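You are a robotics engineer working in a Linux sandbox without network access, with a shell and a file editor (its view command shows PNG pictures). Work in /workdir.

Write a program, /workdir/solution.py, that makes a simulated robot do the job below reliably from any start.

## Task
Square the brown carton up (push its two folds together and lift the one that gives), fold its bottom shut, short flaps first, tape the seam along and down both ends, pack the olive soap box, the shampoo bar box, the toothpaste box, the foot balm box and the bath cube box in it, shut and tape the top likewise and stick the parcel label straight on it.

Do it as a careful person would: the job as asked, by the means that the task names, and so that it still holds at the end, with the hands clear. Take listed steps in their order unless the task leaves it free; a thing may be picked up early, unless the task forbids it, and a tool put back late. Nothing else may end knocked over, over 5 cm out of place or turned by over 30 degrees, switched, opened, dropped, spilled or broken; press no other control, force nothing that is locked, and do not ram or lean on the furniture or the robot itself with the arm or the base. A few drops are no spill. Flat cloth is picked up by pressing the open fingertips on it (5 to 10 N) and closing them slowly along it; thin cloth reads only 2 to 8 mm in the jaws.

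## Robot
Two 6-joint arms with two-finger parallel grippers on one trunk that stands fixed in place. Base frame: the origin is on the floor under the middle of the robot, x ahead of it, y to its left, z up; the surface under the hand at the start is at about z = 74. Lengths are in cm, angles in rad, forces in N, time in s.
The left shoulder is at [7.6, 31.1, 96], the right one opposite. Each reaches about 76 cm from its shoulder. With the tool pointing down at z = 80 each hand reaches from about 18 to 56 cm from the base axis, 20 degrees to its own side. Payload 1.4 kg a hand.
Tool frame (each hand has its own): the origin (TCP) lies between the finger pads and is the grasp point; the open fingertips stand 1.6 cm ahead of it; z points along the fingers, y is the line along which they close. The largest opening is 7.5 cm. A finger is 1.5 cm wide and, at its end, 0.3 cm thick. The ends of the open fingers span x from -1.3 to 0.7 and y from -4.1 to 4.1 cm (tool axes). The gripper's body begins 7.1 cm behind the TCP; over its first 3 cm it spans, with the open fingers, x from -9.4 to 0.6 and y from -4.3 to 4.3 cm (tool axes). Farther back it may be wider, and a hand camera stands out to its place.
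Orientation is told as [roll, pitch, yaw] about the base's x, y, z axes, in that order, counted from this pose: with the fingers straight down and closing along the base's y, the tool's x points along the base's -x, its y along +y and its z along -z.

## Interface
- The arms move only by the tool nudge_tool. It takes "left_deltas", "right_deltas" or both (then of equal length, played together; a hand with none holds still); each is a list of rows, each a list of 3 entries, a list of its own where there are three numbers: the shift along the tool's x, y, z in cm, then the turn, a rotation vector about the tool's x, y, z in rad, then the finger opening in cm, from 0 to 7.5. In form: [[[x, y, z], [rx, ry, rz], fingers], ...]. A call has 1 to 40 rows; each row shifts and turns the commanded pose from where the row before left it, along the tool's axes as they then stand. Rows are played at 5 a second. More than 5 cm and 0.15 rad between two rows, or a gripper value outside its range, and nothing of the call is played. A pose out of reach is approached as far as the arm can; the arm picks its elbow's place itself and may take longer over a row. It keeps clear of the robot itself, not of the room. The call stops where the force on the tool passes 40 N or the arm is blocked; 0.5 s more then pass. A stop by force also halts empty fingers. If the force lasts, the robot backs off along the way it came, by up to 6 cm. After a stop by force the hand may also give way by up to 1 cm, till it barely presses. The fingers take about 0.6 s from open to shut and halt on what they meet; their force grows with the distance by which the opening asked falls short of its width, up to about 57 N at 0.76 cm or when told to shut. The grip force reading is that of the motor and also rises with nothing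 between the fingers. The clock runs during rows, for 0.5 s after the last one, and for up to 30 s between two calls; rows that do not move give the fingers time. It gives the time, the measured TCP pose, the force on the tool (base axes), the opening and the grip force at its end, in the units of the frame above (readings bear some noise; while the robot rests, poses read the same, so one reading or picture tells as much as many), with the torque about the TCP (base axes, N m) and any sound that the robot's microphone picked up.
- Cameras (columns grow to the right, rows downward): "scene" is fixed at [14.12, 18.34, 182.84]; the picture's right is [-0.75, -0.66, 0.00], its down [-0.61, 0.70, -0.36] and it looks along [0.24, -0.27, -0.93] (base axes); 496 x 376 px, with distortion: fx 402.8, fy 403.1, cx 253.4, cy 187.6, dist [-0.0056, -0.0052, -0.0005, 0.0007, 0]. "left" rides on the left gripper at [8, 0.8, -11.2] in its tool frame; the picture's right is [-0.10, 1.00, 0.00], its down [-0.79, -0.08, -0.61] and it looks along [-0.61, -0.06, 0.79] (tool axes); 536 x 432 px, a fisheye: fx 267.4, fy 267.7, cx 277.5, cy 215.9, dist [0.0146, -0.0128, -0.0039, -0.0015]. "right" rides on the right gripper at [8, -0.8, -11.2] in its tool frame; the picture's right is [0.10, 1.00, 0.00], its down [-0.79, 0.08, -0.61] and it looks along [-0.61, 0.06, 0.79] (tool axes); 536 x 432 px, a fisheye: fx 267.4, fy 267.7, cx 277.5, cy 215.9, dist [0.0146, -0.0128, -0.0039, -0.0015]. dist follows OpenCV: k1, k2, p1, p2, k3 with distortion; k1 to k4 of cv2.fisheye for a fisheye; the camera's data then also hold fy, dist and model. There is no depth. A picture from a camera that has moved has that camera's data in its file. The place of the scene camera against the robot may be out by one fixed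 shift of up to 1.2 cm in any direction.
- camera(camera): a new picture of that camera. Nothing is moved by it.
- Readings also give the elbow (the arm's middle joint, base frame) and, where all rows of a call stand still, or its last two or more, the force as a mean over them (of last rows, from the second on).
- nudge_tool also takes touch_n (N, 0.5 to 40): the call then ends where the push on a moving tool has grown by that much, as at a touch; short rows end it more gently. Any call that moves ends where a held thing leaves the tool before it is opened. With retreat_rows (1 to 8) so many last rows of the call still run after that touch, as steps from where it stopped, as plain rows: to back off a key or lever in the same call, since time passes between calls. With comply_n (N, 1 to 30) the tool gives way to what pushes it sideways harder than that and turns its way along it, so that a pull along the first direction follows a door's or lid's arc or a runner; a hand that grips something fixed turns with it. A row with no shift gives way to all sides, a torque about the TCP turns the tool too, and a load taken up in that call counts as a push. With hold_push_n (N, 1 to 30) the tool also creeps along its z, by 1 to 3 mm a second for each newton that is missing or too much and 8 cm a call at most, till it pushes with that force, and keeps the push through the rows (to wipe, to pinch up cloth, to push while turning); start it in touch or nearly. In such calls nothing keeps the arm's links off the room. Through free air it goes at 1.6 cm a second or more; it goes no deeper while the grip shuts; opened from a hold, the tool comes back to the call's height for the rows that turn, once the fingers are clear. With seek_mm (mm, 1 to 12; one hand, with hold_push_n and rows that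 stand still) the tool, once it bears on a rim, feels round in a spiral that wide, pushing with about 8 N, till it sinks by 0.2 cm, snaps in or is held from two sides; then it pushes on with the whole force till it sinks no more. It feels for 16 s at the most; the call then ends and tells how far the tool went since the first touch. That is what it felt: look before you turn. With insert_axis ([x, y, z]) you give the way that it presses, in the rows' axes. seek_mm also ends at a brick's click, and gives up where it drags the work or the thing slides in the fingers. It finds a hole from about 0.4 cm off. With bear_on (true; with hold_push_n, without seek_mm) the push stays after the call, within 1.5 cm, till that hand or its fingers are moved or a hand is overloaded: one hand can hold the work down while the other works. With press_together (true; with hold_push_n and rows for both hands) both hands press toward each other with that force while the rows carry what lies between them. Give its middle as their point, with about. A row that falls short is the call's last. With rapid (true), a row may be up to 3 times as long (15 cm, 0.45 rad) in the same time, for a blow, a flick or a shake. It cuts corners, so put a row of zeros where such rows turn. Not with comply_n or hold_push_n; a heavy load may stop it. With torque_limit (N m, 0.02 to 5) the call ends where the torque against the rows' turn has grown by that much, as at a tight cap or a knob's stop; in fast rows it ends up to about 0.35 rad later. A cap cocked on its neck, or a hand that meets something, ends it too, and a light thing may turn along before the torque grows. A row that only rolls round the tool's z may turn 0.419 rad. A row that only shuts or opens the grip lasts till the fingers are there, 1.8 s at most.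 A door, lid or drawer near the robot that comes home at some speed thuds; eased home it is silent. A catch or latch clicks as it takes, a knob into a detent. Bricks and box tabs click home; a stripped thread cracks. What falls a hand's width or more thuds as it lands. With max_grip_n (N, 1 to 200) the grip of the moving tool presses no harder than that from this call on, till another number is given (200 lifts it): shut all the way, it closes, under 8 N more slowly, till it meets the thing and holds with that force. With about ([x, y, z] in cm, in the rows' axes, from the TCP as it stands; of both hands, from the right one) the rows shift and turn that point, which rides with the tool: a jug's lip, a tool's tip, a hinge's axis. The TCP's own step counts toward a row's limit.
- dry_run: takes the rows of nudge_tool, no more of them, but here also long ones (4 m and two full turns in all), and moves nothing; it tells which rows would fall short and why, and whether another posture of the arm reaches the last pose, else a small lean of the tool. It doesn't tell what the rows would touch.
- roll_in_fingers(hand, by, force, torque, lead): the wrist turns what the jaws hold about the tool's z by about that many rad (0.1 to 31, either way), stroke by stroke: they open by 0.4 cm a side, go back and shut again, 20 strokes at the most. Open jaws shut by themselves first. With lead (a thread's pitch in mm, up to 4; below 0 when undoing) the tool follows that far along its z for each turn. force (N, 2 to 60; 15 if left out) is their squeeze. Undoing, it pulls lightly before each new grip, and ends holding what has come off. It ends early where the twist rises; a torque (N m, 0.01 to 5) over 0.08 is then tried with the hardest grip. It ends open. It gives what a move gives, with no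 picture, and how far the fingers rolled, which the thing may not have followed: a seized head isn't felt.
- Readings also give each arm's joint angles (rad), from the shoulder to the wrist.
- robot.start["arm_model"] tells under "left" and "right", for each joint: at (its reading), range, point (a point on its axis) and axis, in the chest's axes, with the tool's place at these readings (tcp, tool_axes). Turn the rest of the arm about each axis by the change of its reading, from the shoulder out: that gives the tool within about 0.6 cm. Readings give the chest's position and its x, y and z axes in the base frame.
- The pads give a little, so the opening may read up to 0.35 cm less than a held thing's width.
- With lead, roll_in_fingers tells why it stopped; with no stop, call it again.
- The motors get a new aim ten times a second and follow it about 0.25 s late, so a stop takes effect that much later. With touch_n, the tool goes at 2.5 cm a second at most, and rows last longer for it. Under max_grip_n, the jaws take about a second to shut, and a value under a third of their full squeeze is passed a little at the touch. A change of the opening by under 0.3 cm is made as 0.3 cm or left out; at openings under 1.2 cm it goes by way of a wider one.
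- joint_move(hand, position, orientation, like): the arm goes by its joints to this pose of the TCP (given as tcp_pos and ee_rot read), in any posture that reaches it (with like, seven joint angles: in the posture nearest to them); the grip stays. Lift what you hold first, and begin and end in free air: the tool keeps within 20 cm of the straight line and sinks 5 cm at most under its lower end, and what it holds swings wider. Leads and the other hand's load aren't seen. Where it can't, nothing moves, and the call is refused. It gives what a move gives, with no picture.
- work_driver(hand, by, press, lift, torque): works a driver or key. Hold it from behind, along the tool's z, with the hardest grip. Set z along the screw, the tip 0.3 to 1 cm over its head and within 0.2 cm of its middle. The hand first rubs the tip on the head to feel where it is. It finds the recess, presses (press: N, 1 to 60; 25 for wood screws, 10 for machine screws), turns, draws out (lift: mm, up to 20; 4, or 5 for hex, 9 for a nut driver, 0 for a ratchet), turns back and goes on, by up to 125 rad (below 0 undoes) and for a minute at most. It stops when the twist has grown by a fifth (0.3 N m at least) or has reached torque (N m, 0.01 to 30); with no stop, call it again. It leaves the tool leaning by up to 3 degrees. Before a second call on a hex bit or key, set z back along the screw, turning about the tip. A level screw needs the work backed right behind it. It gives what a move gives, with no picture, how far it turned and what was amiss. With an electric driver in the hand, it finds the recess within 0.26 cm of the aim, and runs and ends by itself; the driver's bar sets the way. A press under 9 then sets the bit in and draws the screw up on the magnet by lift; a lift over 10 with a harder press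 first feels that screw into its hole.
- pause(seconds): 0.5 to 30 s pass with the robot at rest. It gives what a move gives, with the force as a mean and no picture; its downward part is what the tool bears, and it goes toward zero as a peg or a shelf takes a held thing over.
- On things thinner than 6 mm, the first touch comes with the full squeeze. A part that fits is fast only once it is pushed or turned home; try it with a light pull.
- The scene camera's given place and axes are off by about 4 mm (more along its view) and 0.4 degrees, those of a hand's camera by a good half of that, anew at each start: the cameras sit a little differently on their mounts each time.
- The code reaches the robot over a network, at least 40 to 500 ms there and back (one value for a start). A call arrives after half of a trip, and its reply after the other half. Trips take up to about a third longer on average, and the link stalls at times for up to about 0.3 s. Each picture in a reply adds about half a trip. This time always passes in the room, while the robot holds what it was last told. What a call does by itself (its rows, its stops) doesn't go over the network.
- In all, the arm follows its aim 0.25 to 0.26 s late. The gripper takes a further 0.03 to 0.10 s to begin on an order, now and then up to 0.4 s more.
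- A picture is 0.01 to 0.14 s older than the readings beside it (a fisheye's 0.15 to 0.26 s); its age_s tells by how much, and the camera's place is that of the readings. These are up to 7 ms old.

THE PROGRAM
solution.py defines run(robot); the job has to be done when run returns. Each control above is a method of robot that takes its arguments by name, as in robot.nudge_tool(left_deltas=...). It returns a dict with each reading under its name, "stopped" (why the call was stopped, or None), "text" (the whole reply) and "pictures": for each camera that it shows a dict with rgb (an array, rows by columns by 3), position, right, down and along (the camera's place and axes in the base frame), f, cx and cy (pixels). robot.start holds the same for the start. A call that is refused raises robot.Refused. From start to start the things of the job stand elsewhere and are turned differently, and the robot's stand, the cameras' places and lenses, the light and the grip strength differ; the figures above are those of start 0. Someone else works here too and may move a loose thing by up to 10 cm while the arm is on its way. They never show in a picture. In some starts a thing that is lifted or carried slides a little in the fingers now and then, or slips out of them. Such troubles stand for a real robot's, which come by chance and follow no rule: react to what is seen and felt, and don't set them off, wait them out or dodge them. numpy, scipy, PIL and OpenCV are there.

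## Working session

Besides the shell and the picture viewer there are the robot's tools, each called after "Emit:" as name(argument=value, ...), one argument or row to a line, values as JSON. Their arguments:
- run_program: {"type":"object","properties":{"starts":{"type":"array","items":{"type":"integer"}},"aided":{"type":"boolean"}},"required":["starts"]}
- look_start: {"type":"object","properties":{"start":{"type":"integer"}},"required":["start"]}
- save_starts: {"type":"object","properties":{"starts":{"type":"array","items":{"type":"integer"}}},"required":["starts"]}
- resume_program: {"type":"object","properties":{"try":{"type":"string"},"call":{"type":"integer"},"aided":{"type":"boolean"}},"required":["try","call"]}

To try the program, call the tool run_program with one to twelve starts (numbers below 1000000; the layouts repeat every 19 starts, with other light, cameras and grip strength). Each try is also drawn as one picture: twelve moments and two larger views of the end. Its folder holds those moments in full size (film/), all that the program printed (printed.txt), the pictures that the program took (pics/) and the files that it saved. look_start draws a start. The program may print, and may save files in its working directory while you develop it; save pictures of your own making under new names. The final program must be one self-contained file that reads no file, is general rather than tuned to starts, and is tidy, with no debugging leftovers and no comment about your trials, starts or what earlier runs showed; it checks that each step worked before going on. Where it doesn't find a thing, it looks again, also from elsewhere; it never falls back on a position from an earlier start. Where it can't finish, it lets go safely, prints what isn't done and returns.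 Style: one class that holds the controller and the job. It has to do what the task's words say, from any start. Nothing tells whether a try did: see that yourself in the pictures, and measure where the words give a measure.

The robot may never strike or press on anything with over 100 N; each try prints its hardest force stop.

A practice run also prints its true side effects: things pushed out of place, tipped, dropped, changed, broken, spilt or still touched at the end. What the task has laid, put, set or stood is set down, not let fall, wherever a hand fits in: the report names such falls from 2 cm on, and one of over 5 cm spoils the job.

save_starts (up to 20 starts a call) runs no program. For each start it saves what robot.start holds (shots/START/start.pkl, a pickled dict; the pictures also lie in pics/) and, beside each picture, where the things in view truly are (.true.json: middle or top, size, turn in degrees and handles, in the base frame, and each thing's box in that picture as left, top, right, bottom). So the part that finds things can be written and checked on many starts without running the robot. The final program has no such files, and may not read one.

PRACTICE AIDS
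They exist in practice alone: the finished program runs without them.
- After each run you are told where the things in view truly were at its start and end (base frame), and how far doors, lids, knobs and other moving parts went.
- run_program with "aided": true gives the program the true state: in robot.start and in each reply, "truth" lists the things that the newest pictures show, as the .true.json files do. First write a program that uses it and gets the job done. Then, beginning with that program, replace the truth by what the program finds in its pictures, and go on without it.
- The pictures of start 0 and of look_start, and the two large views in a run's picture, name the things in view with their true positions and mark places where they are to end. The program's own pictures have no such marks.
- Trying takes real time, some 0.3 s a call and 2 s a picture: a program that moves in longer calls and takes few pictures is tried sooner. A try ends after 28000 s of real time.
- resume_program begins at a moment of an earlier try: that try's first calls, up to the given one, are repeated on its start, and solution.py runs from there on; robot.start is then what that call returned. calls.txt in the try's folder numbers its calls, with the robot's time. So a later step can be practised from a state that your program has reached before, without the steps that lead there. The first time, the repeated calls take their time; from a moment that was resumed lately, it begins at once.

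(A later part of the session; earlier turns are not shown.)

```bash
cd /workdir && cat src/a_head.py
```

```text
"""Makes up a flat carton, tapes its bottom, packs five boxes, tapes its top and labels it."""
import itertools
import re
from collections import namedtuple

import cv2
import numpy as np
from scipy import ndimage
from scipy.optimize import least_squares, minimize
from scipy.spatial.transform import Rotation

# ---- the robot (cm, N, rad; angles whose names end in _deg or that go to `turned` are degrees) ----
UP = np.array([0.0, 0.0, 1.0])
AHEAD = np.array([1.0, 0.0, 0.0])
SIDE = {"left": 1.0, "right": -1.0}
OTHER = {"left": "right", "right": "left"}
TOOL_DOWN = np.diag([-1.0, 1.0, -1.0])
LIMITS = np.array([[-2.58, 3.01], [-1.53, 2.05], [0.04, 3.05], [-1.53, 1.53], [0.04, 3.10], [-2.05, 2.05]])
STIFFNESS = np.array([80.0, 80.0, 80.0, 10.0, 10.0, 10.0]) * 100  # N cm / rad
MOST_LEAD = 11.0  # how far a command may lie beyond the tool before the arm counts as blocked
PARKED = np.array([-1.25, -0.1, 1.5, 1.35, 1.57, 0.0])
TIP = np.array([-0.25, 0.0, 1.6])  # between the fingertips, tool axes
TABLE = 74.0

# A tool pose with the finger opening, and the force that the tool is to put on things at its point `at`.
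Aim = namedtuple("Aim", "p R gap push at", defaults=(None,) * 5)
Block = namedtuple("Block", "centre R half")
Load = namedtuple("Load", "balls centre weight")
# The carton: the middle of its walls; axes along its length, its width and up to the flaps that are next to be shut;
# the angle between its walls; whether the other end is shut; how far the next flaps are bent in, side by side.
Tube = namedtuple("Tube", "centre R shear shut flaps")

# ---- the things ----
LONG, WIDE, FLAP, CARD = 11.5, 8.0, 8.0, 0.35  # the carton's half length and half width inside, a flap, the card
HINGE = (4.7, 5.1)  # the creases of the short and the long flaps, from the middle of the walls
CARTON = ("carton", "walls", "short flaps", "long flaps")
BOXES = {"olive soap box": (8.2, 5.4, 3.0), "shampoo bar box": (5.8, 5.6, 3.0), "toothpaste box": (12.5, 3.6, 3.0),
         "foot balm box": (5.2, 5.0, 3.6), "bath cube box": (8.5, 4.6, 3.2)}
# Where the boxes go, in this order: how far toward the carton's left end, on which side of its middle, the inner
# edge's distance from that, how far the box leans when it is let go, and on how high a box it lies.
PLACES = {"shampoo bar box": (-8.2, 1, 1.3, 24, 0), "foot balm box": (-8.5, -1, 0.5, 14, 0),
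          "olive soap box": (-0.7, 1, 1.4, 22, 0), "bath cube box": (-0.7, -1, 0.5, 12, 0),
          "toothpaste box": (-3.5, 1, 1.6, 12, 3.0)}
GUN_GRIP = np.array([-5.6, -1.66, -0.3])  # in the gun's axes: x to its nose, y to its roll, z off its side plate
GUN_ROLLER = np.array([14.15, -4.8, 0.0])
GUN_HALF = np.array([15.35, 6.25, 2.9])


class Trouble(Exception):
    """A step that could not be done."""


def unit(v):
    v = np.asarray(v, float)
    return v / np.linalg.norm(v, axis=-1, keepdims=True)


def turned(axis, degrees):
    return cv2.Rodrigues(unit(axis) * np.radians(degrees))[0]


def rotvec(R):
    return Rotation.from_matrix(R).as_rotvec()


def heading(degrees):
    return np.array([np.cos(np.radians(degrees)), np.sin(np.radians(degrees)), 0.0])


def bearing(v):
    return float(np.degrees(np.arctan2(v[1], v[0])))


def wrapped(degrees, period=360.0):
    return (degrees + period / 2) % period - period / 2


def frame(z, x):
    """Axes with this z, and x as near the given one as can be."""
    z = unit(z)
    x = unit(np.asarray(x, float) - np.dot(x, z) * z)
    return np.column_stack([x, np.cross(z, x), z])


def leaning(toward, degrees, x):
    """Axes of a tool that points down, but by so many degrees toward a level direction."""
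    return frame(unit(toward) * np.sin(np.radians(degrees)) - UP * np.cos(np.radians(degrees)), x)


def tilted(spin, forward, sideways, ahead=AHEAD):
    """Axes of a tool with its x spun from a level direction, that points so far along it and to the left of it."""
    down = frame(-UP, turned(UP, spin) @ ahead)
    return turned(ahead, sideways) @ turned(np.cross(ahead, UP), forward) @ down


def blended(a, b, t):
    return a @ cv2.Rodrigues(rotvec(a.T @ b) * t)[0]


def graded(values, best=0.0, per=np.inf):
    """Values to choose from, each with a cost that grows away from the best."""
    return [(abs(value - best) / per, value) for value in values]


def choices(*lists):
    return sorted(((sum(cost for cost, _ in pick), tuple(value for _, value in pick))
                   for pick in itertools.product(*lists)), key=lambda choice: choice[0])


FLAP_POSTURES = choices(graded(range(90, 271, 15), 180, 300), graded(range(0, 51, 10), 40, 50),
                        graded(range(-45, 46, 15), 0, 60))


def fingertip(point, R, gap=None, push=None, at=TIP):
    """The aim that puts the tool's point `at` on `point`."""
    return Aim(np.asarray(point, float) - R @ at, R, gap, push, at)


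def dot(a, b):
    return np.sum(a * b, axis=-1)


def inverse_kinematics(hand, p, R):
    """Joint angles for tool poses, and how far they are from any limit (below zero: out of reach)."""
    s = SIDE[hand]
    x, z = R[..., 0], R[..., 2]
    w = p - 4.4 * x - 16.62 * z - np.array([6.0, 30.0 * s, 96.0])
    swing = np.arctan2(w[..., 1], w[..., 0])
    out = np.stack([np.cos(swing), np.sin(swing), 0 * swing], -1)
    pitch = (np.arctan2(dot(z, out), z[..., 2]) + np.pi / 2) % (2 * np.pi) - np.pi / 2
    r = dot(w, out) - 2.0 - 7.4 * np.sin(pitch)
    h = w[..., 2] - 7.4 * np.cos(pitch)
    upper, fore, crank = 26.4, np.hypot(6.0, 24.5), np.arctan2(6.0, 24.5)
    span = np.hypot(r, h)
    bend = np.arccos(np.clip((span ** 2 - upper ** 2 - fore ** 2) / (2 * upper * fore), -1, 1))
    shoulder = np.arctan2(r, h) - np.arctan2(fore * np.sin(bend), upper + fore * np.cos(bend))
    across = np.cos(pitch)[..., None] * out - np.sin(pitch)[..., None] * UP
    q = np.stack([-s * swing, shoulder, bend + crank, pitch - shoulder - bend - crank,
                  np.arccos(np.clip(-s * dot(z, np.cross(UP, out)), -1, 1)),
                  -s * np.arctan2(dot(np.cross(across, x), z), dot(across, x))], -1)
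    margin = np.minimum(q - LIMITS[:, 0], LIMITS[:, 1] - q).min(-1)
    return q, np.minimum(margin, np.minimum((upper + fore - span) / 10, np.sin(q[..., 4]) - 0.12))


def chain(hand, q):
    """Points and axes of the six joints, and the tool's pose, for joint angles."""
    s = SIDE[hand]
    q = np.asarray(q, float)[..., None]
    swing = -s * q[..., 0, :]
    out = np.concatenate([np.cos(swing), np.sin(swing), 0 * swing], -1)
    side = np.cross(UP, out)

    def along(angle):
        return np.sin(angle) * out + np.cos(angle) * UP

    fore = q[..., 1, :] + q[..., 2, :]
    pitch = fore + q[..., 3, :]
    base = np.array([6.0, 30.0 * s, 96.0]) + 0 * out
    shoulder = base + 2 * out
    elbow = shoulder + 26.4 * along(q[..., 1, :])
    knuckle = elbow + 24.5 * along(fore) - 6 * along(fore + np.pi / 2)
    wrist = knuckle + 7.4 * along(pitch)
    across = along(pitch + np.pi / 2)
    z = -s * np.cos(q[..., 4, :]) * side + np.sin(q[..., 4, :]) * along(pitch)
    x = np.cos(q[..., 5, :]) * across - s * np.sin(q[..., 5, :]) * np.cross(z, across)
    points = np.stack([base, shoulder, elbow, knuckle, wrist, wrist], -2)
    axes = np.stack([-s * UP + 0 * out, side, side, side, -s * across, -s * z], -2)
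    return points, axes, wrist + 4.4 * x + 16.62 * z, np.stack([x, np.cross(z, x), z], -1)


def joint_torques(hand, q, point, force):
    points, axes = chain(hand, q)[:2]
    return np.cross(axes, point - points) @ force


def hand_balls(gap):
    """The gripper with its camera as balls (x, y, z, radius) in tool axes."""
    balls = [(-4.4, 0, z, 3.0) for z in (-11.5, -14.5, -17.5)]
    balls += [(x, y, -8.0, 1.6) for x in (-7.9, -5.6, -3.2, -0.9) for y in (-3.3, -1.1, 1.1, 3.3)]
    balls += [(9.0, 0, -11.7, 1.8), (6.5, 0, -12.5, 1.2), (4.0, 0, -13.0, 1.5), (1.2, 0, -13.5, 1.9)]
    for z, back, thick in ((1.3, -1.1, 0.4), (0.2, -1.9, 0.7), (-1.0, -3.0, 1.0), (-2.4, -4.3, 1.5),
                           (-4.0, -5.9, 2.3), (-5.6, -8.6, 3.0)):
        r = thick / 2
        for x in np.linspace(back + r, 0.6 - r, 2 if z > 0 else 3):
            balls += [(x, side * (gap / 2 + r), z, r) for side in (-1, 1)]
    return np.array(balls)


def arm_balls(hand, q, tool):
    """Centres and radii of balls that cover an arm and what is given in its tool axes."""
    points, axes, p, R = chain(hand, q)
    shoulder, elbow, knuckle, wrist = (points[..., k, :] for k in (1, 2, 3, 4))
    outward = SIDE[hand] * axes[..., 4, :]
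    crank = np.cross(unit(knuckle - elbow), axes[..., 2, :])
    links = [(shoulder + (elbow - shoulder) * t, 4.5) for t in (0.4, 0.6, 0.8, 1.0)]
    links += [(elbow + (knuckle - elbow) * t + crank * 5 * (1 - t), 4.0) for t in (0.15, 0.35, 0.55, 0.7, 0.85, 1.0)]
    links += [(wrist, 3.7), (wrist + 4.0 * outward, 3.9), (wrist + 7.0 * outward, 3.9)]
    centres = np.concatenate([np.stack([c for c, _ in links], -2),
                              p[..., None, :] + tool[:, :3] @ np.swapaxes(R, -1, -2)], -2)
    return centres, np.concatenate([[r for _, r in links], tool[:, 3]])


def block_distance(block, points):
    beyond = np.abs((points - block.centre) @ block.R) - block.half
    return np.linalg.norm(np.maximum(beyond, 0), axis=-1) + np.minimum(beyond.max(-1), 0)

def side_of(tube, k):
    """The middle of a wall's upper crease, and the way out of the wall. Sides 0 and 2 are the carton's ends."""
    slant = heading(tube.shear)
    sign = 1 if k < 2 else -1
    out = sign * (np.array([0.0, 1.0, 0.0]) if k % 2 else np.cross(slant, UP))
    middle = sign * (WIDE * slant if k % 2 else LONG * AHEAD) + out * CARD / 2
    return tube.centre + tube.R @ (middle + HINGE[k % 2] * UP), tube.R @ out


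def flap_of(tube, k, bent=None, end=1):
    """A flap at the upper end (1) or the lower one (-1)."""
    crease, out = side_of(tube, k)
    axis = end * tube.R[:, 2]
    R = turned(np.cross(out, axis), tube.flaps[k] if bent is None else bent) @ frame(axis, out)
    crease = crease + (1 - end) * HINGE[k % 2] * axis
    return Block(crease + R[:, 2] * FLAP / 2, R, np.array([CARD / 2, (WIDE - CARD, LONG)[k % 2], FLAP / 2]))


def panels(tube):
    """The four walls, the four lower flaps and the four upper ones."""
    walls = [Block(crease - HINGE[k % 2] * tube.R[:, 2], frame(tube.R[:, 2], out),
                   np.array([CARD / 2, (WIDE, LONG)[k % 2], HINGE[k % 2]]))
             for k, (crease, out) in enumerate(side_of(tube, k) for k in range(4))]
    return walls + [flap_of(tube, k, 90 * tube.shut, -1) for k in range(4)] + [flap_of(tube, k) for k in range(4)]


def corners(blocks):
    signs = np.array(list(itertools.product((-1, 1), repeat=3)))
    return np.vstack([block.centre + (signs * block.half) @ block.R.T for block in blocks])


def on_table(tube, lift=0.0):
    return tube._replace(centre=tube.centre + (TABLE + lift - corners(panels(tube))[:, 2].min()) * UP)
```

```bash
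cd /workdir && cat src/c_motion.py
```

```text
class CartonPacker:
    """The controller of the two arms, and the job."""

    def __init__(self, robot):
        self.robot = robot
        self.last = robot.start
        self.random = np.random.default_rng(1)
        self.held = {hand: None for hand in SIDE}
        self.aim, self.sent = {}, {}
        for hand in SIDE:
            self.take_up(hand, float(self.last[hand + "_finger_gap"]))
        self.blocks = {"robot": [Block(np.array([0.0, 0.0, 80.0]), np.eye(3), np.array([15.0, 40.0, 10.0])),
                                 Block(np.array([-7.0, 0.0, 140.0]), np.eye(3), np.array([5.0, 5.0, 50.0]))]}
        self.start_job()

    # ---------------------------------------------------------------- moving the arms

    def pose(self, hand):
        """The tool's pose as it is read."""
        R = Rotation.from_euler("xyz", self.last[hand + "_ee_rot"]).as_matrix() @ TOOL_DOWN
        return np.array(self.last[hand + "_tcp_pos"], float), R

    def point(self, hand, at=TIP):
        p, R = self.pose(hand)
        return p + R @ at

    def opening(self, hand):
        return float(self.last[hand + "_finger_gap"])

    def take_up(self, hand, gap):
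        """Go on from where the hand stands."""
        self.aim[hand] = Aim(*self.pose(hand), gap, np.zeros(3), TIP)
        self.sent[hand] = self.command(hand, self.aim[hand])

    def command(self, hand, aim):
        """The pose to ask for, so that the soft joints give the aim under its push and the held weight."""
        load = self.held[hand]
        if not load and (aim.push is None or not np.any(aim.push)):
            return aim.p, aim.R
        q = inverse_kinematics(hand, aim.p, aim.R)[0]
        torque = np.zeros(6)
        if aim.push is not None:
            torque += joint_torques(hand, q, aim.p + aim.R @ (TIP if aim.at is None else aim.at), aim.push)
        if load:
            torque += joint_torques(hand, q, aim.p + aim.R @ load.centre, load.weight * UP)
        lead = np.linalg.norm(chain(hand, q + torque / STIFFNESS)[2] - aim.p)
        return chain(hand, q + torque / STIFFNESS * min(1.0, MOST_LEAD / max(lead, 1.0)))[2:]

    def felt(self, hand, at=TIP):
        """The force that the tool puts on things at its point `at`, from how far the joints have given."""
        p, R = self.pose(hand)
        q = inverse_kinematics(hand, p, R)[0]
        torque = (inverse_kinematics(hand, *self.sent[hand])[0] - q) * STIFFNESS
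        load = self.held[hand]
        if load:
            torque -= joint_torques(hand, q, p + R @ load.centre, load.weight * UP)
        trust = 1 / np.array([50.0, 50.0, 50.0, 8.0, 8.0, 8.0])
        levers = joint_torques(hand, q, p + R @ at, np.eye(3))
        return np.linalg.lstsq(levers * trust[:, None], torque * trust, rcond=None)[0]

    def completed(self, hand, path):
        """The path from the present aim on, with what each aim leaves open filled in."""
        full = [self.aim[hand]]
        for aim in [path] if isinstance(path, Aim) else path:
            before = full[-1]
            full.append(Aim(before.p if aim.p is None else np.asarray(aim.p, float),
                            before.R if aim.R is None else aim.R,
                            before.gap if aim.gap is None else aim.gap,
                            np.zeros(3) if aim.push is None else np.asarray(aim.push, float),
                            before.at if aim.at is None else aim.at))
        return full

    @staticmethod
    def between(a, b, t):
        R = blended(a.R, b.R, t)
        point = (1 - t) * (a.p + a.R @ b.at) + t * (b.p + b.R @ b.at)
        return Aim(point - R @ b.at, R, b.gap, (1 - t) * a.push + t * b.push, b.at)

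    def move(self, left=None, right=None, step=3.0, turn=0.11, rest=0, **options):
        """Takes one hand or both through their aims, leg by leg together."""
        paths = {hand: self.completed(hand, path) for hand, path in (("left", left), ("right", right))
                 if path is not None}
        legs = max(len(path) for path in paths.values()) - 1
        counts = np.ones(legs, int)
        for hand, path in paths.items():
            path += [path[-1]] * (legs + 1 - len(path))
            poses = [self.sent[hand]] + [self.command(hand, aim) for aim in path[1:]]
            for k, (a, b) in enumerate(zip(poses, poses[1:])):
                size = max(np.linalg.norm(b[0] - a[0]) / step, np.linalg.norm(rotvec(a[1].T @ b[1])) / turn)
                counts[k] = max(counts[k], int(np.ceil(size - 1e-6)))
        rows = {}
        for hand, path in paths.items():
            aims = [self.between(a, b, (k + 1) / n) for a, b, n in zip(path, path[1:], counts) for k in range(n)]
            rows[hand] = [(aim, self.command(hand, aim)) for aim in aims + [aims[-1]] * rest]
            p, R = (np.array([pose[k] for _, pose in rows[hand]]) for k in (0, 1))
            if inverse_kinematics(hand, p, R)[1].min() < -0.005:
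                raise Trouble(f"the {hand} arm does not reach far enough")
        for first in range(0, int(counts.sum()) + rest, 40):
            if self.play({hand: r[first:first + 40] for hand, r in rows.items()}, options):
                return False
        return True

    def play(self, rows, options):
        """One call of the robot. Tells whether it ended early."""
        deltas = {}
        for hand, steps in rows.items():
            p, R = self.sent[hand]
            deltas[hand + "_deltas"] = []
            for aim, (next_p, next_R) in steps:
                shift, twist = R.T @ (next_p - p), rotvec(R.T @ next_R)
                shift *= min(1.0, 4.95 / max(np.linalg.norm(shift), 1e-9))
                twist *= min(1.0, 0.149 / max(np.linalg.norm(twist), 1e-9))
                deltas[hand + "_deltas"].append([shift.tolist(), twist.tolist(), float(aim.gap)])
                p, R = p + R @ shift, R @ Rotation.from_rotvec(twist).as_matrix()
            self.aim[hand], self.sent[hand] = steps[-1][0], (p, R)
        self.last = self.robot.nudge_tool(**deltas, **options)
        short = "out of reach" in self.last["text"]
        if short or self.last["stopped"]:
            for hand in rows:
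                self.take_up(hand, self.aim[hand].gap)
        if short:
            raise Trouble("a move fell short: " + re.search(r".*out of reach.*", self.last["text"]).group())
        return bool(self.last["stopped"])

    def wait(self, seconds):
        self.last = self.robot.pause(seconds=seconds)

    def fingers(self, hand, gap, rest=3, **options):
        self.move(**{hand: self.aim[hand]._replace(gap=gap)}, rest=rest, **options)

    def shifted(self, hand, by, gap=None):
        """The present aim, shifted and without its push."""
        return Aim(self.aim[hand].p + by, self.aim[hand].R, gap)

    # ---------------------------------------------------------------- keeping clear of things

    def tool_balls(self, hand, gap=None):
        load = self.held[hand]
        if load:
            return np.vstack([hand_balls(self.opening(hand)), load.balls])
        return hand_balls(self.aim[hand].gap if gap is None else gap)

    def joints(self, hand):
        return inverse_kinematics(hand, self.aim[hand].p, self.aim[hand].R)[0]

    @staticmethod
    def joints_at(hand, aims):
        return inverse_kinematics(hand, np.array([aim.p for aim in aims]), np.array([aim.R for aim in aims]))[0]

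    def arms_apart(self, hand, q, other_q, gap=None, other_gap=None):
        mine, my_radii = arm_balls(hand, q, self.tool_balls(hand, gap))
        its, its_radii = arm_balls(OTHER[hand], other_q, self.tool_balls(OTHER[hand], other_gap))
        squares = (dot(mine, mine)[..., :, None] + dot(its, its)[..., None, :]
                   - 2 * mine @ np.swapaxes(its, -1, -2))
        return (np.sqrt(np.maximum(squares, 0)) - my_radii[:, None] - its_radii).min((-1, -2)) - 1.5

    def clearance(self, hand, q, gap=None, ignore=()):
        """The least distance of the arm at these joint angles from the table, the things and the robot."""
        centres, radii = arm_balls(hand, q, self.tool_balls(hand, gap))
        distance = np.full(centres.shape[:-1], 99.0) if "table" in ignore else centres[..., 2] - TABLE
        for name, blocks in self.blocks.items():
            if name not in ignore:
                for block in blocks:
                    distance = np.minimum(distance, block_distance(block, centres))
        least = (distance - radii).min(-1)
        own = np.linalg.norm(centres[..., 13:, None, :] - centres[..., None, :8, :], axis=-1)
        least = np.minimum(least, (own - radii[13:, None] - radii[:8]).min((-1, -2)) + 1.0)
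        if "arm" not in ignore:
            least = np.minimum(least, self.arms_apart(hand, q, self.joints(OTHER[hand]), gap))
        return least

    def rate(self, hand, aims, ignore=(), gap=None):
        """How well the arm reaches all these aims (rad), and how clear it keeps there (cm)."""
        p, R = np.array([aim.p for aim in aims]), np.array([aim.R for aim in aims])
        q, reach = inverse_kinematics(hand, p, R)
        reach = reach.min()
        if len(q) > 1 and np.abs(np.diff(q[:, 3:], axis=0)).max() > 2.0:
            reach = -1.0
        if reach < 0.02:
            return reach, -99.0
        if any(aim.push is not None for aim in aims):
            poses = [self.command(hand, aim) for aim in aims]
            reach = min(reach, inverse_kinematics(hand, *(np.array(x) for x in zip(*poses)))[1].min())
        return reach, self.clearance(hand, q, aims[0].gap if gap is None else gap, ignore).min()

    def ranked(self, hand, plan, options, ignore=(), need=0.3, enough=2.5, count=1):
        """The options whose aims, as `plan` gives them, cost least, are well reached and keep clear."""
        found = []
        for cost, option in options:
            if len(found) == count and -cost <= found[-1][0]:
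                break
            aims = plan(hand, *option)
            reach, clear = self.rate(hand, aims, ignore)
            if reach > 0.03 and clear >= need:
                found.append((-cost - 4 * max(0.25 - reach, 0) - 0.5 * max(enough - clear, 0), option, aims))
                found = sorted(found, key=lambda f: -f[0])[:count]
        return found

    def choose(self, hands, plan, options, what, **rules):
        """The best hand and option."""
        found = [(score, hand, option) for hand in hands
                 for score, option, _ in self.ranked(hand, plan, options, **rules)]
        if not found:
            raise Trouble(f"there is no way to {what}")
        print("   choose", what, [(round(f[0], 2), *f[1:]) for f in found])  #dbg
        return max(found, key=lambda f: f[0])[1:]

    def choose_pair(self, plan, options, what, ignore=(), count=12, **rules):
        """An option for each hand, such that the arms keep apart while they go through them together."""
        options = options if isinstance(options, dict) else dict.fromkeys(SIDE, options)
        found = {hand: [(score, option, self.joints_at(hand, aims), aims[0].gap) for score, option, aims in
                        self.ranked(hand, plan, options[hand], (*ignore, "arm"), count=count, **rules)] for hand in SIDE}
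        best, best_score = None, -np.inf
        for left, right in itertools.product(found["left"], found["right"]):
            if left[0] + right[0] > best_score:
                apart = self.arms_apart("left", left[2], right[2], left[3], right[3]).min()
                score = left[0] + right[0] - 0.5 * max(2.0 - apart, 0)
                if apart > 0 and score > best_score:
                    best, best_score = {"left": left[1], "right": right[1]}, score
        if not best:
            raise Trouble(f"there is no way to {what}")
        print("   pair", what, round(best_score, 2), best, [F(self.rate(h, plan(h, *best[h]), (*ignore, "arm")), 2) for h in SIDE])  #dbg
        return best

    def route(self, hand, goal, gap, ignore):
        """Joint angles of a free way from where the arm is to the goal."""
        start = self.joints(hand)
        at_ends = self.clearance(hand, np.array([start, goal]), gap, ignore)

        def line(a, b):
            return np.linspace(a, b, int(np.abs(b - a).max() / 0.04) + 2)

        def free(a, b):
            q = line(a, b)
            off = np.abs(q[:, None] - np.array([start, goal])).max(-1)
            need = np.minimum(3.0, (at_ends - 0.3 + 4 * off).min(-1))
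            return bool(np.all(self.clearance(hand, q, gap, ignore) >= need))

        if free(start, goal):
            return line(start, goal)
        low = np.maximum(LIMITS[:, 0] + 0.05, [-1.6, -0.9, 0.3, -9, 0.3, -9])
        high = np.minimum(LIMITS[:, 1] - 0.05, [1.3, 1.2, 2.4, 9, 2.8, 9])
        trees = [[(start, None)], [(goal, None)]]
        for k in range(1500):
            tree, facing = trees[k % 2], trees[1 - k % 2]
            target = self.random.uniform(low, high)
            if k % 4 < 2:
                near = tree[self.random.integers(len(tree))][0]
                target = np.clip(near + self.random.normal([0, -0.25, -0.1, 0.1, 0, 0], 0.25), low, high)
            parent = min(tree, key=lambda node: np.linalg.norm(node[0] - target))
            q = parent[0] + (target - parent[0]) * min(1.0, 0.7 / np.linalg.norm(target - parent[0]))
            if not free(parent[0], q):
                continue
            tree.append((q, parent))
            across = min(facing, key=lambda node: np.linalg.norm(node[0] - q))
            if free(q, across[0]):
                halves = []
                for node in (tree[-1], across)[::1 if k % 2 == 0 else -1]:
                    halves.append([])
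                    while node:
                        halves[-1].append(node[0])
                        node = node[1]
                way = np.vstack([line(a, b)[:-1] for a, b in itertools.pairwise(halves[0][::-1] + halves[1])] + [goal])
                for _ in range(30):
                    a, b = sorted(self.random.integers(len(way), size=2))
                    if b > a + 2 and free(way[a], way[b]):
                        way = np.vstack([way[:a], line(way[a], way[b]), way[b + 1:]])
                return way
        raise Trouble(f"the {hand} arm finds no free way")

    def paced(self, hand, way, count=None):
        """So many joint angles along a way that the tool goes evenly, a row each."""
        p, R = chain(hand, way)[2:]
        turns = np.linalg.norm(rotvec(np.swapaxes(R[:-1], 1, 2) @ R[1:]), axis=1)
        sizes = np.maximum.reduce([np.linalg.norm(np.diff(p, axis=0), axis=1) / 3.8, turns / 0.125,
                                   np.abs(np.diff(way, axis=0)).max(1) / 0.2])
        gone = np.concatenate([[0], np.cumsum(sizes + 1e-6)])
        marks = np.linspace(0, gone[-1], (count or int(gone[-1]) + 1) + 1)[1:]
        return np.column_stack([np.interp(marks, gone, angles) for angles in way.T])

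    def travel(self, left=None, right=None, ignore=(), rest=0):
        """Takes one hand or both through free air to their aims."""
        aims = {hand: self.completed(hand, aim)[-1] for hand, aim in (("left", left), ("right", right))
                if aim is not None}
        goals = {}
        for hand, aim in aims.items():
            goals[hand], reach = inverse_kinematics(hand, aim.p, aim.R)
            if reach < 0:
                raise Trouble(f"the {hand} arm does not reach far enough")
        gaps = {hand: max(aim.gap, self.aim[hand].gap) for hand, aim in aims.items()}
        both = len(aims) == 2
        ways = {hand: self.route(hand, goals[hand], gaps[hand], tuple(ignore) + ("arm",) * both) for hand in aims}
        count = max(len(self.paced(hand, way)) for hand, way in ways.items())
        ways = {hand: self.paced(hand, way, count) for hand, way in ways.items()}
        if both:
            apart = self.arms_apart("left", ways["left"], ways["right"])
            if apart.min() < min(3.0, apart[0] - 0.3, apart[-1] - 0.3):
                order = sorted(aims, key=lambda h: -self.arms_apart(h, goals[h], self.joints(OTHER[h])))
                for hand in order:
                    self.travel(**{hand: aims[hand]}, ignore=ignore, rest=rest)
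                return
        paths = {hand: [Aim(p, R, aims[hand].gap, None, np.zeros(3)) for p, R in zip(*chain(hand, way)[2:])]
                 for hand, way in ways.items()}
        if not self.move(**paths, step=4.9, turn=0.148, rest=rest):
            raise Trouble("an arm met something on its way")

    def park(self, *hands):
        self.travel(**{hand: Aim(*chain(hand, PARKED)[2:]) for hand in hands or SIDE})

    def look_from(self, hands, target, distances, azimuths, elevations, gap=None):
        """Brings a hand's camera to where it looks at a point, from so far, that side and so high."""
        def plan(hand, far, azimuth, elevation, roll):
            toward = -heading(azimuth) * np.cos(np.radians(elevation)) - UP * np.sin(np.radians(elevation))
            R = frame(toward, heading(azimuth + 90)) @ turned(UP, roll) @ turned([0, 1, 0], 17)
            return [fingertip(target - far * toward, R, gap, None, np.array([8.0, 0.8 * SIDE[hand], -11.2]))]

        options = choices(*([(0.2 * k, value) for k, value in enumerate(values)]
                            for values in (distances, azimuths, elevations)), graded(range(0, 360, 45)))
        hand, option = self.choose(hands, plan, options, "look at a thing", need=1.5, enough=3.5)
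        self.travel(**{hand: plan(hand, *option)[0]}, rest=2)
        return hand
```

```bash
cd /workdir && cat src/e_job.py src/g_boxes.py
```

```text
    # ---------------------------------------------------------------- squaring and turning the carton

    def start_job(self):
        self.carton = None

    def note(self, tube):
        """Takes the carton to be there and in that shape."""
        self.carton, parts = tube, panels(tube)
        spread = (corners(parts) - tube.centre) @ tube.R
        low, high = spread.min(0), spread.max(0)
        self.blocks.update({"carton": [Block(tube.centre + tube.R @ (low + high) / 2, tube.R, (high - low) / 2)],
                            "walls": parts[:8], "short flaps": parts[8::2], "long flaps": parts[9::2]})

    def square_up(self):
        """Pushes the two folds together, lifts the right one and bends the walls up."""
        flat = self.carton
        u = flat.R[:, 0]
        v = np.cross(UP, u)
        fold = {hand: np.array([*(flat.centre - 19.5 * side * u)[:2], TABLE]) for hand, side in SIDE.items()}

        def prop(out, z=0.0, push=None, lean=30):
            return fingertip(fold["left"] - out * u + z * UP, leaning(u, lean, -v), 0.0, push)

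        def lifter(out, z, push=None, lean=18):
            return fingertip(fold["right"] + out * u + z * UP, leaning(-u, lean, -v), 0.0, push)

        def arc(angle, press, drive=3.0, radius=16.1):
            spoke = turned(v, -angle) @ u
            return lifter(radius * spoke @ u - 16.1, 0.3 + radius * spoke[2], drive * np.cross(spoke, v) - press * spoke)

        def bend(*steps):
            aims = [arc(*step) for step in steps]
            self.move(left=[prop(0, 0, max(-aim.push @ u, 2) * u - 1.5 * UP, np.interp(step[0], [55, 85], [30, 39]))
                            for step, aim in zip(steps, aims)], right=aims, step=1.5)

        def span():
            return np.linalg.norm(self.point("left") - self.point("right"))

        self.travel(left=prop(2.5, 4), right=lifter(2.5, 4))
        for height, lean, force in ((0.72, 18, 24), (0.3, -12, 27), (0.85, 18, 27), (0.55, 18, 30), (0.0, -12, 30)):
            self.move(left=[prop(2.3, 0.5), prop(2.3, 0, -2 * UP)],
                      right=[lifter(2.3, 0.5, None, lean), lifter(2.3, 0, -2 * UP, lean)], step=1.5)
            z = self.point("right")[2] - TABLE + height
            asked = z + 0.5
            for _ in range(3 if height else 0):
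                self.move(right=lifter(2.3, asked, None, lean))
                error = self.point("right")[2] - TABLE - z
                if abs(error) < 0.08:
                    break
                asked -= error
            self.move(left=[prop(0, 0, -1.5 * UP), prop(0, 0, 6 * u - 1.5 * UP)],
                      right=[lifter(0, z, None, lean), lifter(0, z, -6 * u, lean)], step=0.8)
            apart = span()
            for hand in SIDE:
                fold[hand] += (self.point(hand) - fold[hand]) @ u * u
            self.move(left=[prop(0, 0, f * u - 1.5 * UP) for f in (12, force)],
                      right=[lifter(-0.2, z + h, -f * unit(39 * u + h * UP), lean) for f, h in ((12, 2), (force, 3.5))],
                      step=1.5, rest=2)
            self.dbg("pop")  #dbg
            bend((25, 16, 1.5), (40, 10, 2.5))
            print("   span", F([apart, span()]))  #dbg
            if span() < apart - 1.2:
                break
            self.move(left=[prop(0, 0, 8 * u), prop(0, 0, 4 * u), prop(2, 1)],
                      right=[lifter(-0.3, 4, -8 * u), lifter(0, 0.6, -4 * u), lifter(2, 1.5)], step=1.5)
        else:
            raise Trouble("the carton does not open")
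        bend((55, 8), (70, 8), (82, 8), (94, 8))
        self.wait(5)
        self.dbg("up")  #dbg
        bend((80, 4, 1.5), (65, 2, 0.5), (50, 0, 0), (40, 0, 0, 17.5))
        self.move(left=[prop(2, 0.5), prop(5, 6)], right=self.shifted("right", 4 * u + 3 * UP))
        centre = (fold["left"] + fold["right"]) / 2 + WIDE * (np.cos(np.radians(50)) - 1) * u
        self.note(on_table(flat._replace(centre=centre, shear=50.0)))

    def stand_up(self, place, yaw):
        """Takes the lying carton by the upper flap that is next to be shut, and stands it with that flap on top."""
        start = self.carton
        upper = 1 if start.R[2, 1] > 0 else 3
        crease, out = side_of(start, upper)
        axis = start.R[:, 2]
        hinge = np.cross(axis, UP)

        def carried(t, bend, lift, swing):
            R = turned(UP, t * swing) @ turned(hinge, bend + (90 - bend) * t) @ start.R
            return on_table(start._replace(centre=(1 - t) * start.centre + t * np.array([*place[:2], 0.0]), R=R), lift)

        ways = {}

        def plan(hand, along, sweep, bend, side, swing):
            spot = crease + along * hinge + 5.7 * axis
            R = frame(turned(out, sweep) @ -axis, side * hinge)
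            if (bend, swing) not in ways:
                ways[bend, swing] = [carried(t, bend, 1.6, swing) for t in np.linspace(0, 1, 7)]
                ways[bend, swing].append(carried(1, bend, -0.2, swing))
            first = Aim(spot, turned(hinge, bend) @ R, 4.5)
            aims = [Aim(tube.centre + tube.R @ start.R.T @ (spot - start.centre), tube.R @ start.R.T @ R, 0.0)
                    for tube in ways[bend, swing]]
            return [first._replace(p=spot - 6 * first.R[:, 2]), first, *aims, Aim(aims[-1].p + 4 * UP, aims[-1].R, 3.0)]

        swing = wrapped(yaw - bearing(start.R[:, 0]), 180)
        options = choices(graded((-7, -3.5, 0, 3.5, 7), (start.centre - crease) @ hinge, 15),
                          graded(range(-45, 46, 15), 0, 150), graded((10, 20, 30), 10, 40), graded((1, -1)),
                          graded((swing, swing - np.copysign(180, swing)), 0, 200))
        hand, option = self.choose(SIDE, plan, options, "stand the carton up", ignore=CARTON)
        aims = plan(hand, *option)
        self.travel(**{hand: aims[0]})
        self.move(**{hand: aims[1]}, step=2.0)
        self.fingers(hand, 0.0, max_grip_n=30)
        self.dbg("gripped", hand)  #dbg
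        self.move(**{hand: aims[2:-2]}, step=2.5, turn=0.09)
        self.dbg("turned", hand)  #dbg
        self.move(**{hand: aims[-2]}, step=0.8)
        self.dbg("down", hand)  #dbg
        self.fingers(hand, 3.0)
        self.move(**{hand: aims[-1]}, step=2.0)
        self.note(carried(1, 0, 0, option[-1]))

    def ends(self, tube, first=0):
        """Which of two facing sides of the carton each hand is to work on."""
        leftmost = max((first, first + 2), key=lambda k: side_of(tube, k)[0][1])
        return {"left": leftmost, "right": (leftmost + 2) % 4}

    def lead_by_flaps(self, short, *legs):
        """Takes the standing carton by two facing flaps through stages, and rests after each leg but the last."""
        start, stages = self.carton, [tube for leg in legs for tube in leg]
        sides = self.ends(stages[len(stages) // 2 - 1], 0 if short else 1)

        def plan(hand, side, sweep, bend, offset):
            def grasp(tube, gap, back=0.0):
                crease, (out, along, up) = side_of(tube, sides[hand])[0], flap_of(tube, sides[hand], -bend).R.T
                R = turned(along, 1.4 * back * (bend > 0)) @ turned(out, sweep) @ frame(-up, side * along)
                return Aim(crease + offset * along + 5.8 * up - bend * 0.1 * (gap > 0) * out + back * UP, R, gap)

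            return [grasp(start, 4.5, 4.8), grasp(start, 4.5), *(grasp(tube, 0.0) for tube in stages),
                    grasp(stages[-1], 3.2), grasp(stages[-1], 3.2, 4.8)]

        options = choices(graded((1, -1)), graded(range(-50, 51, 10), 0, 60), graded((0, 5, 10, 15), 0, 20),
                          graded((0,) if short else (-7, -3.5, 0, 3.5, 7), 0, 30))
        chosen = self.choose_pair(plan, options, "take the carton by its flaps", CARTON)
        aims = {hand: iter(plan(hand, *chosen[hand])) for hand in SIDE}

        def following(count):
            return {hand: list(itertools.islice(aims[hand], count)) for hand in SIDE}

        self.travel(**following(1))
        self.move(**following(1), step=2.0)
        self.move(**{hand: self.aim[hand]._replace(gap=0.0) for hand in SIDE}, rest=4, max_grip_n=45)
        self.dbg("gripped", *SIDE)  #dbg
        for leg in legs:
            self.move(**following(len(leg)), step=2.0, turn=0.08)
            self.dbg("led", *SIDE)  #dbg
            if leg is not legs[-1]:
                self.wait(10)
        self.move(**following(1), rest=2)
        self.move(**following(1), step=2.0)
        self.note(stages[-1])

    def on_the_way(self, place, yaw, t, shear):
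        """The standing carton, so far on its way to a place."""
        start = self.carton
        return start._replace(centre=(1 - t) * start.centre + t * np.array([*place, start.centre[2]]), shear=shear,
                              R=turned(UP, t * wrapped(yaw - bearing(start.R[:, 0]), 180)) @ start.R)

    def shear_square(self, place, yaw):
        """Bends the standing carton past square, so that it stays square, and sets it there."""
        shear = self.carton.shear
        most = 138 if shear < 90 else 65
        past = [self.on_the_way(place, yaw - 0.35 * (angle - 90), 1, angle) for angle in np.linspace(90, most, 3)]
        self.lead_by_flaps(True, [self.on_the_way(place, yaw, 0.5, (shear + 90) / 2), *past], past[1::-1])

    def swing_round(self, place, yaw):
        self.lead_by_flaps(False, [self.on_the_way(place, yaw, t, 90.0) for t in (0.25, 0.5, 0.75, 1)])

    def tip_over(self, shift):
        """Lays the standing carton on its side: the left hand pushes, the right one stops its foot and lets it down."""
        _, d, n = self.seam()
        start = self.carton._replace(R=self.carton.R * [1, -1, -1], shut=True, flaps=(0, 0, 0, 0))
        half, height = WIDE + CARD, 2 * HINGE[1] + FLAP + CARD / 2
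        foot = np.array([*start.centre[:2], TABLE]) + (shift - half) * n

        def tipped(angle):
            turn = turned(d, -angle)
            return start._replace(centre=foot + turn @ (start.centre + shift * n - foot), R=turn @ start.R)

        def stop(hand, spin, lean, sweep):
            R = tilted(spin, lean, sweep, n)
            return [fingertip(foot + along * n + z * UP, R, 0.0)
                    for along, z in ((-shift - 3.5, 4.0), (-shift - 2, 1.6), (-0.3, 1.6), (-4, 3.0))]

        def tip(hand, option, angle, off=0.0):
            spot = ((2 * half + 0.3 + off) * n + (height - 2.0) * UP if hand == "left" else
                    (2 * half - 4.5) * n + (height + 1.8 + off) * UP)
            return fingertip(foot + turned(d, -angle) @ spot, tilted(*option, -SIDE[hand] * n), 0.0)

        def plan(hand, *option):
            return [tip(hand, option, angle, 1.5) for angle in
                    ((0, 20, 35, 50, 50, 50) if hand == "left" else (20, 20, 35, 50, 70, 90))]

        options = choices(graded(range(0, 360, 30)), graded(range(20, 71, 10), 50, 80), graded(range(-45, 46, 15), 0, 90))
        self.blocks["walls"] = [panels(tipped(17))[k] for k in range(12)]
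        stopping = stop("right", *self.choose(["right"], lambda *o: stop(*o)[2:], options, "stop the carton's foot",
                                              ignore=("carton", "short flaps", "long flaps"), need=-0.5, enough=0.5)[1])
        self.note(self.carton)
        chosen = self.choose_pair(plan, options, "tip the carton", CARTON, count=20)

        def both(*angles):
            return {hand: [tip(hand, chosen[hand], angle) for angle in angles] for hand in SIDE}

        self.travel(left=tip("left", chosen["left"], 0, 3.0), right=stopping[0])
        self.move(right=stopping[1:3], step=1.2)
        self.dbg("slid", "right")  #dbg
        self.move(left=both(0, 7, 14, 19)["left"], step=1.0)
        self.dbg("tilted", *SIDE)  #dbg
        self.note(tipped(19))
        self.move(right=stopping[3], step=2.0)
        self.travel(right=tip("right", chosen["right"], 19, 2.0), ignore=("carton",))
        self.move(**both(*range(22, 51, 7)), step=1.2)
        self.dbg("over", *SIDE)  #dbg
        self.move(right=both(58, 66, 74, 82, 90)["right"], step=1.2)
        self.dbg("down", *SIDE)  #dbg
        self.move(left=self.shifted("left", 4 * UP + 2 * n), right=tip("right", chosen["right"], 88, 4.0))
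        self.note(on_table(tipped(90)))

    # ---------------------------------------------------------------- the boxes

    @staticmethod
    def box_grip(box, quarter, pitch, offset, twist=0.0):
        """The tool's pose at a box, and the box's width between the fingers."""
        x = turned(UP, 90 * quarter) @ box.R[:, 0]
        R = turned(UP, twist) @ leaning(x, pitch, x)
        spot = box.centre + offset * x + (box.half[2] - 0.3) * UP
        return Aim(spot, R, 7.5), 2 * box.half[1 - quarter % 2]

    @staticmethod
    def as_load(box, aim):
        r = box.half.min()
        spread = [np.linspace(r - half, half - r, int(half / r + 0.99)) for half in box.half]
        centres = (box.centre + np.array(list(itertools.product(*spread))) @ box.R.T - aim.p) @ aim.R
        return Load(np.column_stack([centres, np.full(len(centres), r + 0.2)]), (box.centre - aim.p) @ aim.R, 0.7)

    def box_grips(self, name, hand, twists=(0,)):
        """The ways in which a hand can take a box, the best first."""
        box = self.blocks[name][0]

        def plan(_, *option):
            aim = self.box_grip(box, *option)[0]
            return [aim._replace(p=aim.p + z * UP) for z in (7, 3, 0)]

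        spare = min(box.half[0] - 1.6, 2.6)
        options = choices(graded((0, 1, 2, 3) if box.half[0] < 3 else (0, 2)), graded(range(-50, 21, 10), -20, 200),
                          graded((-spare, 0, spare), 0, 10), graded(twists, 0, 25))
        return self.ranked(hand, plan, options, (name,), need=0.2, enough=1.0, count=len(options))

    def pick(self, hand, name, grip):
        """Takes a box and lifts it. Tells whether it is in the fingers."""
        box = self.blocks[name][0]
        aim, width = self.box_grip(box, *grip)
        self.travel(**{hand: aim._replace(p=aim.p + 7 * UP)})
        self.move(**{hand: aim}, step=2.0)
        self.fingers(hand, 0.0, rest=5, max_grip_n=14)
        self.dbg("picked " + name, hand)  #dbg
        if abs(self.opening(hand) - width) > 0.6:
            self.fingers(hand, 7.5)
            self.move(**{hand: self.shifted(hand, 7 * UP)})
            return False
        self.held[hand] = self.as_load(box, self.box_grip(box, *grip[:3])[0])
        del self.blocks[name]
        self.move(**{hand: self.shifted(hand, 7 * UP)}, step=2.0)
        return True

    def let_go(self, hand, name, box, gap):
        self.held[hand] = None
        self.fingers(hand, gap)
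        self.blocks[name] = [box]

    def pack(self, name):
        """Sets a box down at its place in the carton, leaning so that the hand keeps to the carton's middle."""
        hand, box = "left", self.blocks[name][0]
        along, side, inner, roll, height = PLACES[name]
        _, d, across = self.seam()
        floor = np.array([*self.carton.centre[:2], TABLE + 2 * CARD + height])

        def setting(grip, tilt, up, share=1.0, back=0.0):
            aim, width = self.box_grip(box, *grip[:3])
            lying = turned(UP, bearing(d) - bearing(box.R[:, 0]) - 90 * grip[0])
            turn = turned(d, -side * roll * share) @ turned(across, tilt) @ lying
            low = ((corners([box]) - box.centre) @ turn[2]).min()
            aside = side * (inner + width / 2) * across
            centre = floor + (along - back) * d + share * aside * np.cos(np.radians(1.6 * roll)) + (up - low) * UP
            flat = Block(floor + along * d + aside + box.half[2] * UP, lying @ box.R, box.half)
            return Aim(centre + turn @ (aim.p - box.centre), turn @ aim.R, width + 1.1), flat

        def plan(_, grip, tilt, back):
            return [setting(grip, tilt, *step)[0] for step in
                    ((0.5,), (2, 1, back), (4.5, 1, back), (7.5, 0.75, back), (10.5, 0.5, back), (19.3 - height, 0.3, back))]

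        grips = [(-score, option) for score, option, _ in self.box_grips(name, hand)]
        options = choices(grips, graded((-8, -4, 0, 4, 8), 0, 40), graded((0, -0.8), 0, 10))
        option = self.choose([hand], plan, options, "pack the " + name, ignore=("carton", *BOXES), need=0.1, enough=3)[1]
        aims = plan(hand, *option)
        print("      clear", [self.nearest(hand, a) for a in aims], "tcp", F([(aims[0].p - floor) @ v for v in (d, across, UP)]))  #dbg
        if not self.pick(hand, name, option[0]):
            return False
        self.travel(left=aims[-1]._replace(gap=0.0))
        self.move(left=[aim._replace(gap=0.0) for aim in aims[-2::-1]], step=2.0)
        self.dbg("set " + name, hand)  #dbg
        self.let_go(hand, name, setting(*option[:2], 0)[1], aims[0].gap)
        self.move(left=[self.shifted(hand, 2.5 * UP), *aims[3:]])
        return True

    def put_aside(self, name, spots):
        """Sets a box down on one of these spots, lying along the arm."""
        hand, box = "left", self.blocks[name][0]

        def setting(grip, spot, turn):
            aim = self.box_grip(box, *grip[:3])[0]
            lying = turned(UP, bearing(spot - np.array([6.0, 30.0, 0.0])) + turn - bearing(box.R[:, 0]) - 90 * grip[0])
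            flat = Block(np.array([*spot[:2], box.centre[2]]), lying @ box.R, box.half)
            return Aim(flat.centre + lying @ (aim.p - box.centre), lying @ aim.R, 7.5), flat

        def plan(_, *option):
            aim = setting(*option)[0]
            return [aim, aim._replace(p=aim.p + 7 * UP)]

        grips = [(-score, option) for score, option, _ in self.box_grips(name, hand, (0, -15, 15, -28, 28))[:6]]
        option = self.choose([hand], plan, choices(grips, spots, graded((180, 150, 210, 120, 240, 90, 270), 180, 100)),
                             "move the " + name, ignore=(name,), need=0.3, enough=1.0)[1]
        if not self.pick(hand, name, option[0]):
            return False
        down, over = plan(hand, *option)
        self.travel(left=over._replace(gap=0.0))
        self.move(left=down._replace(gap=0.0), step=2.0)
        self.let_go(hand, name, setting(*option)[1], 7.5)
        self.move(left=over)
        return True
```

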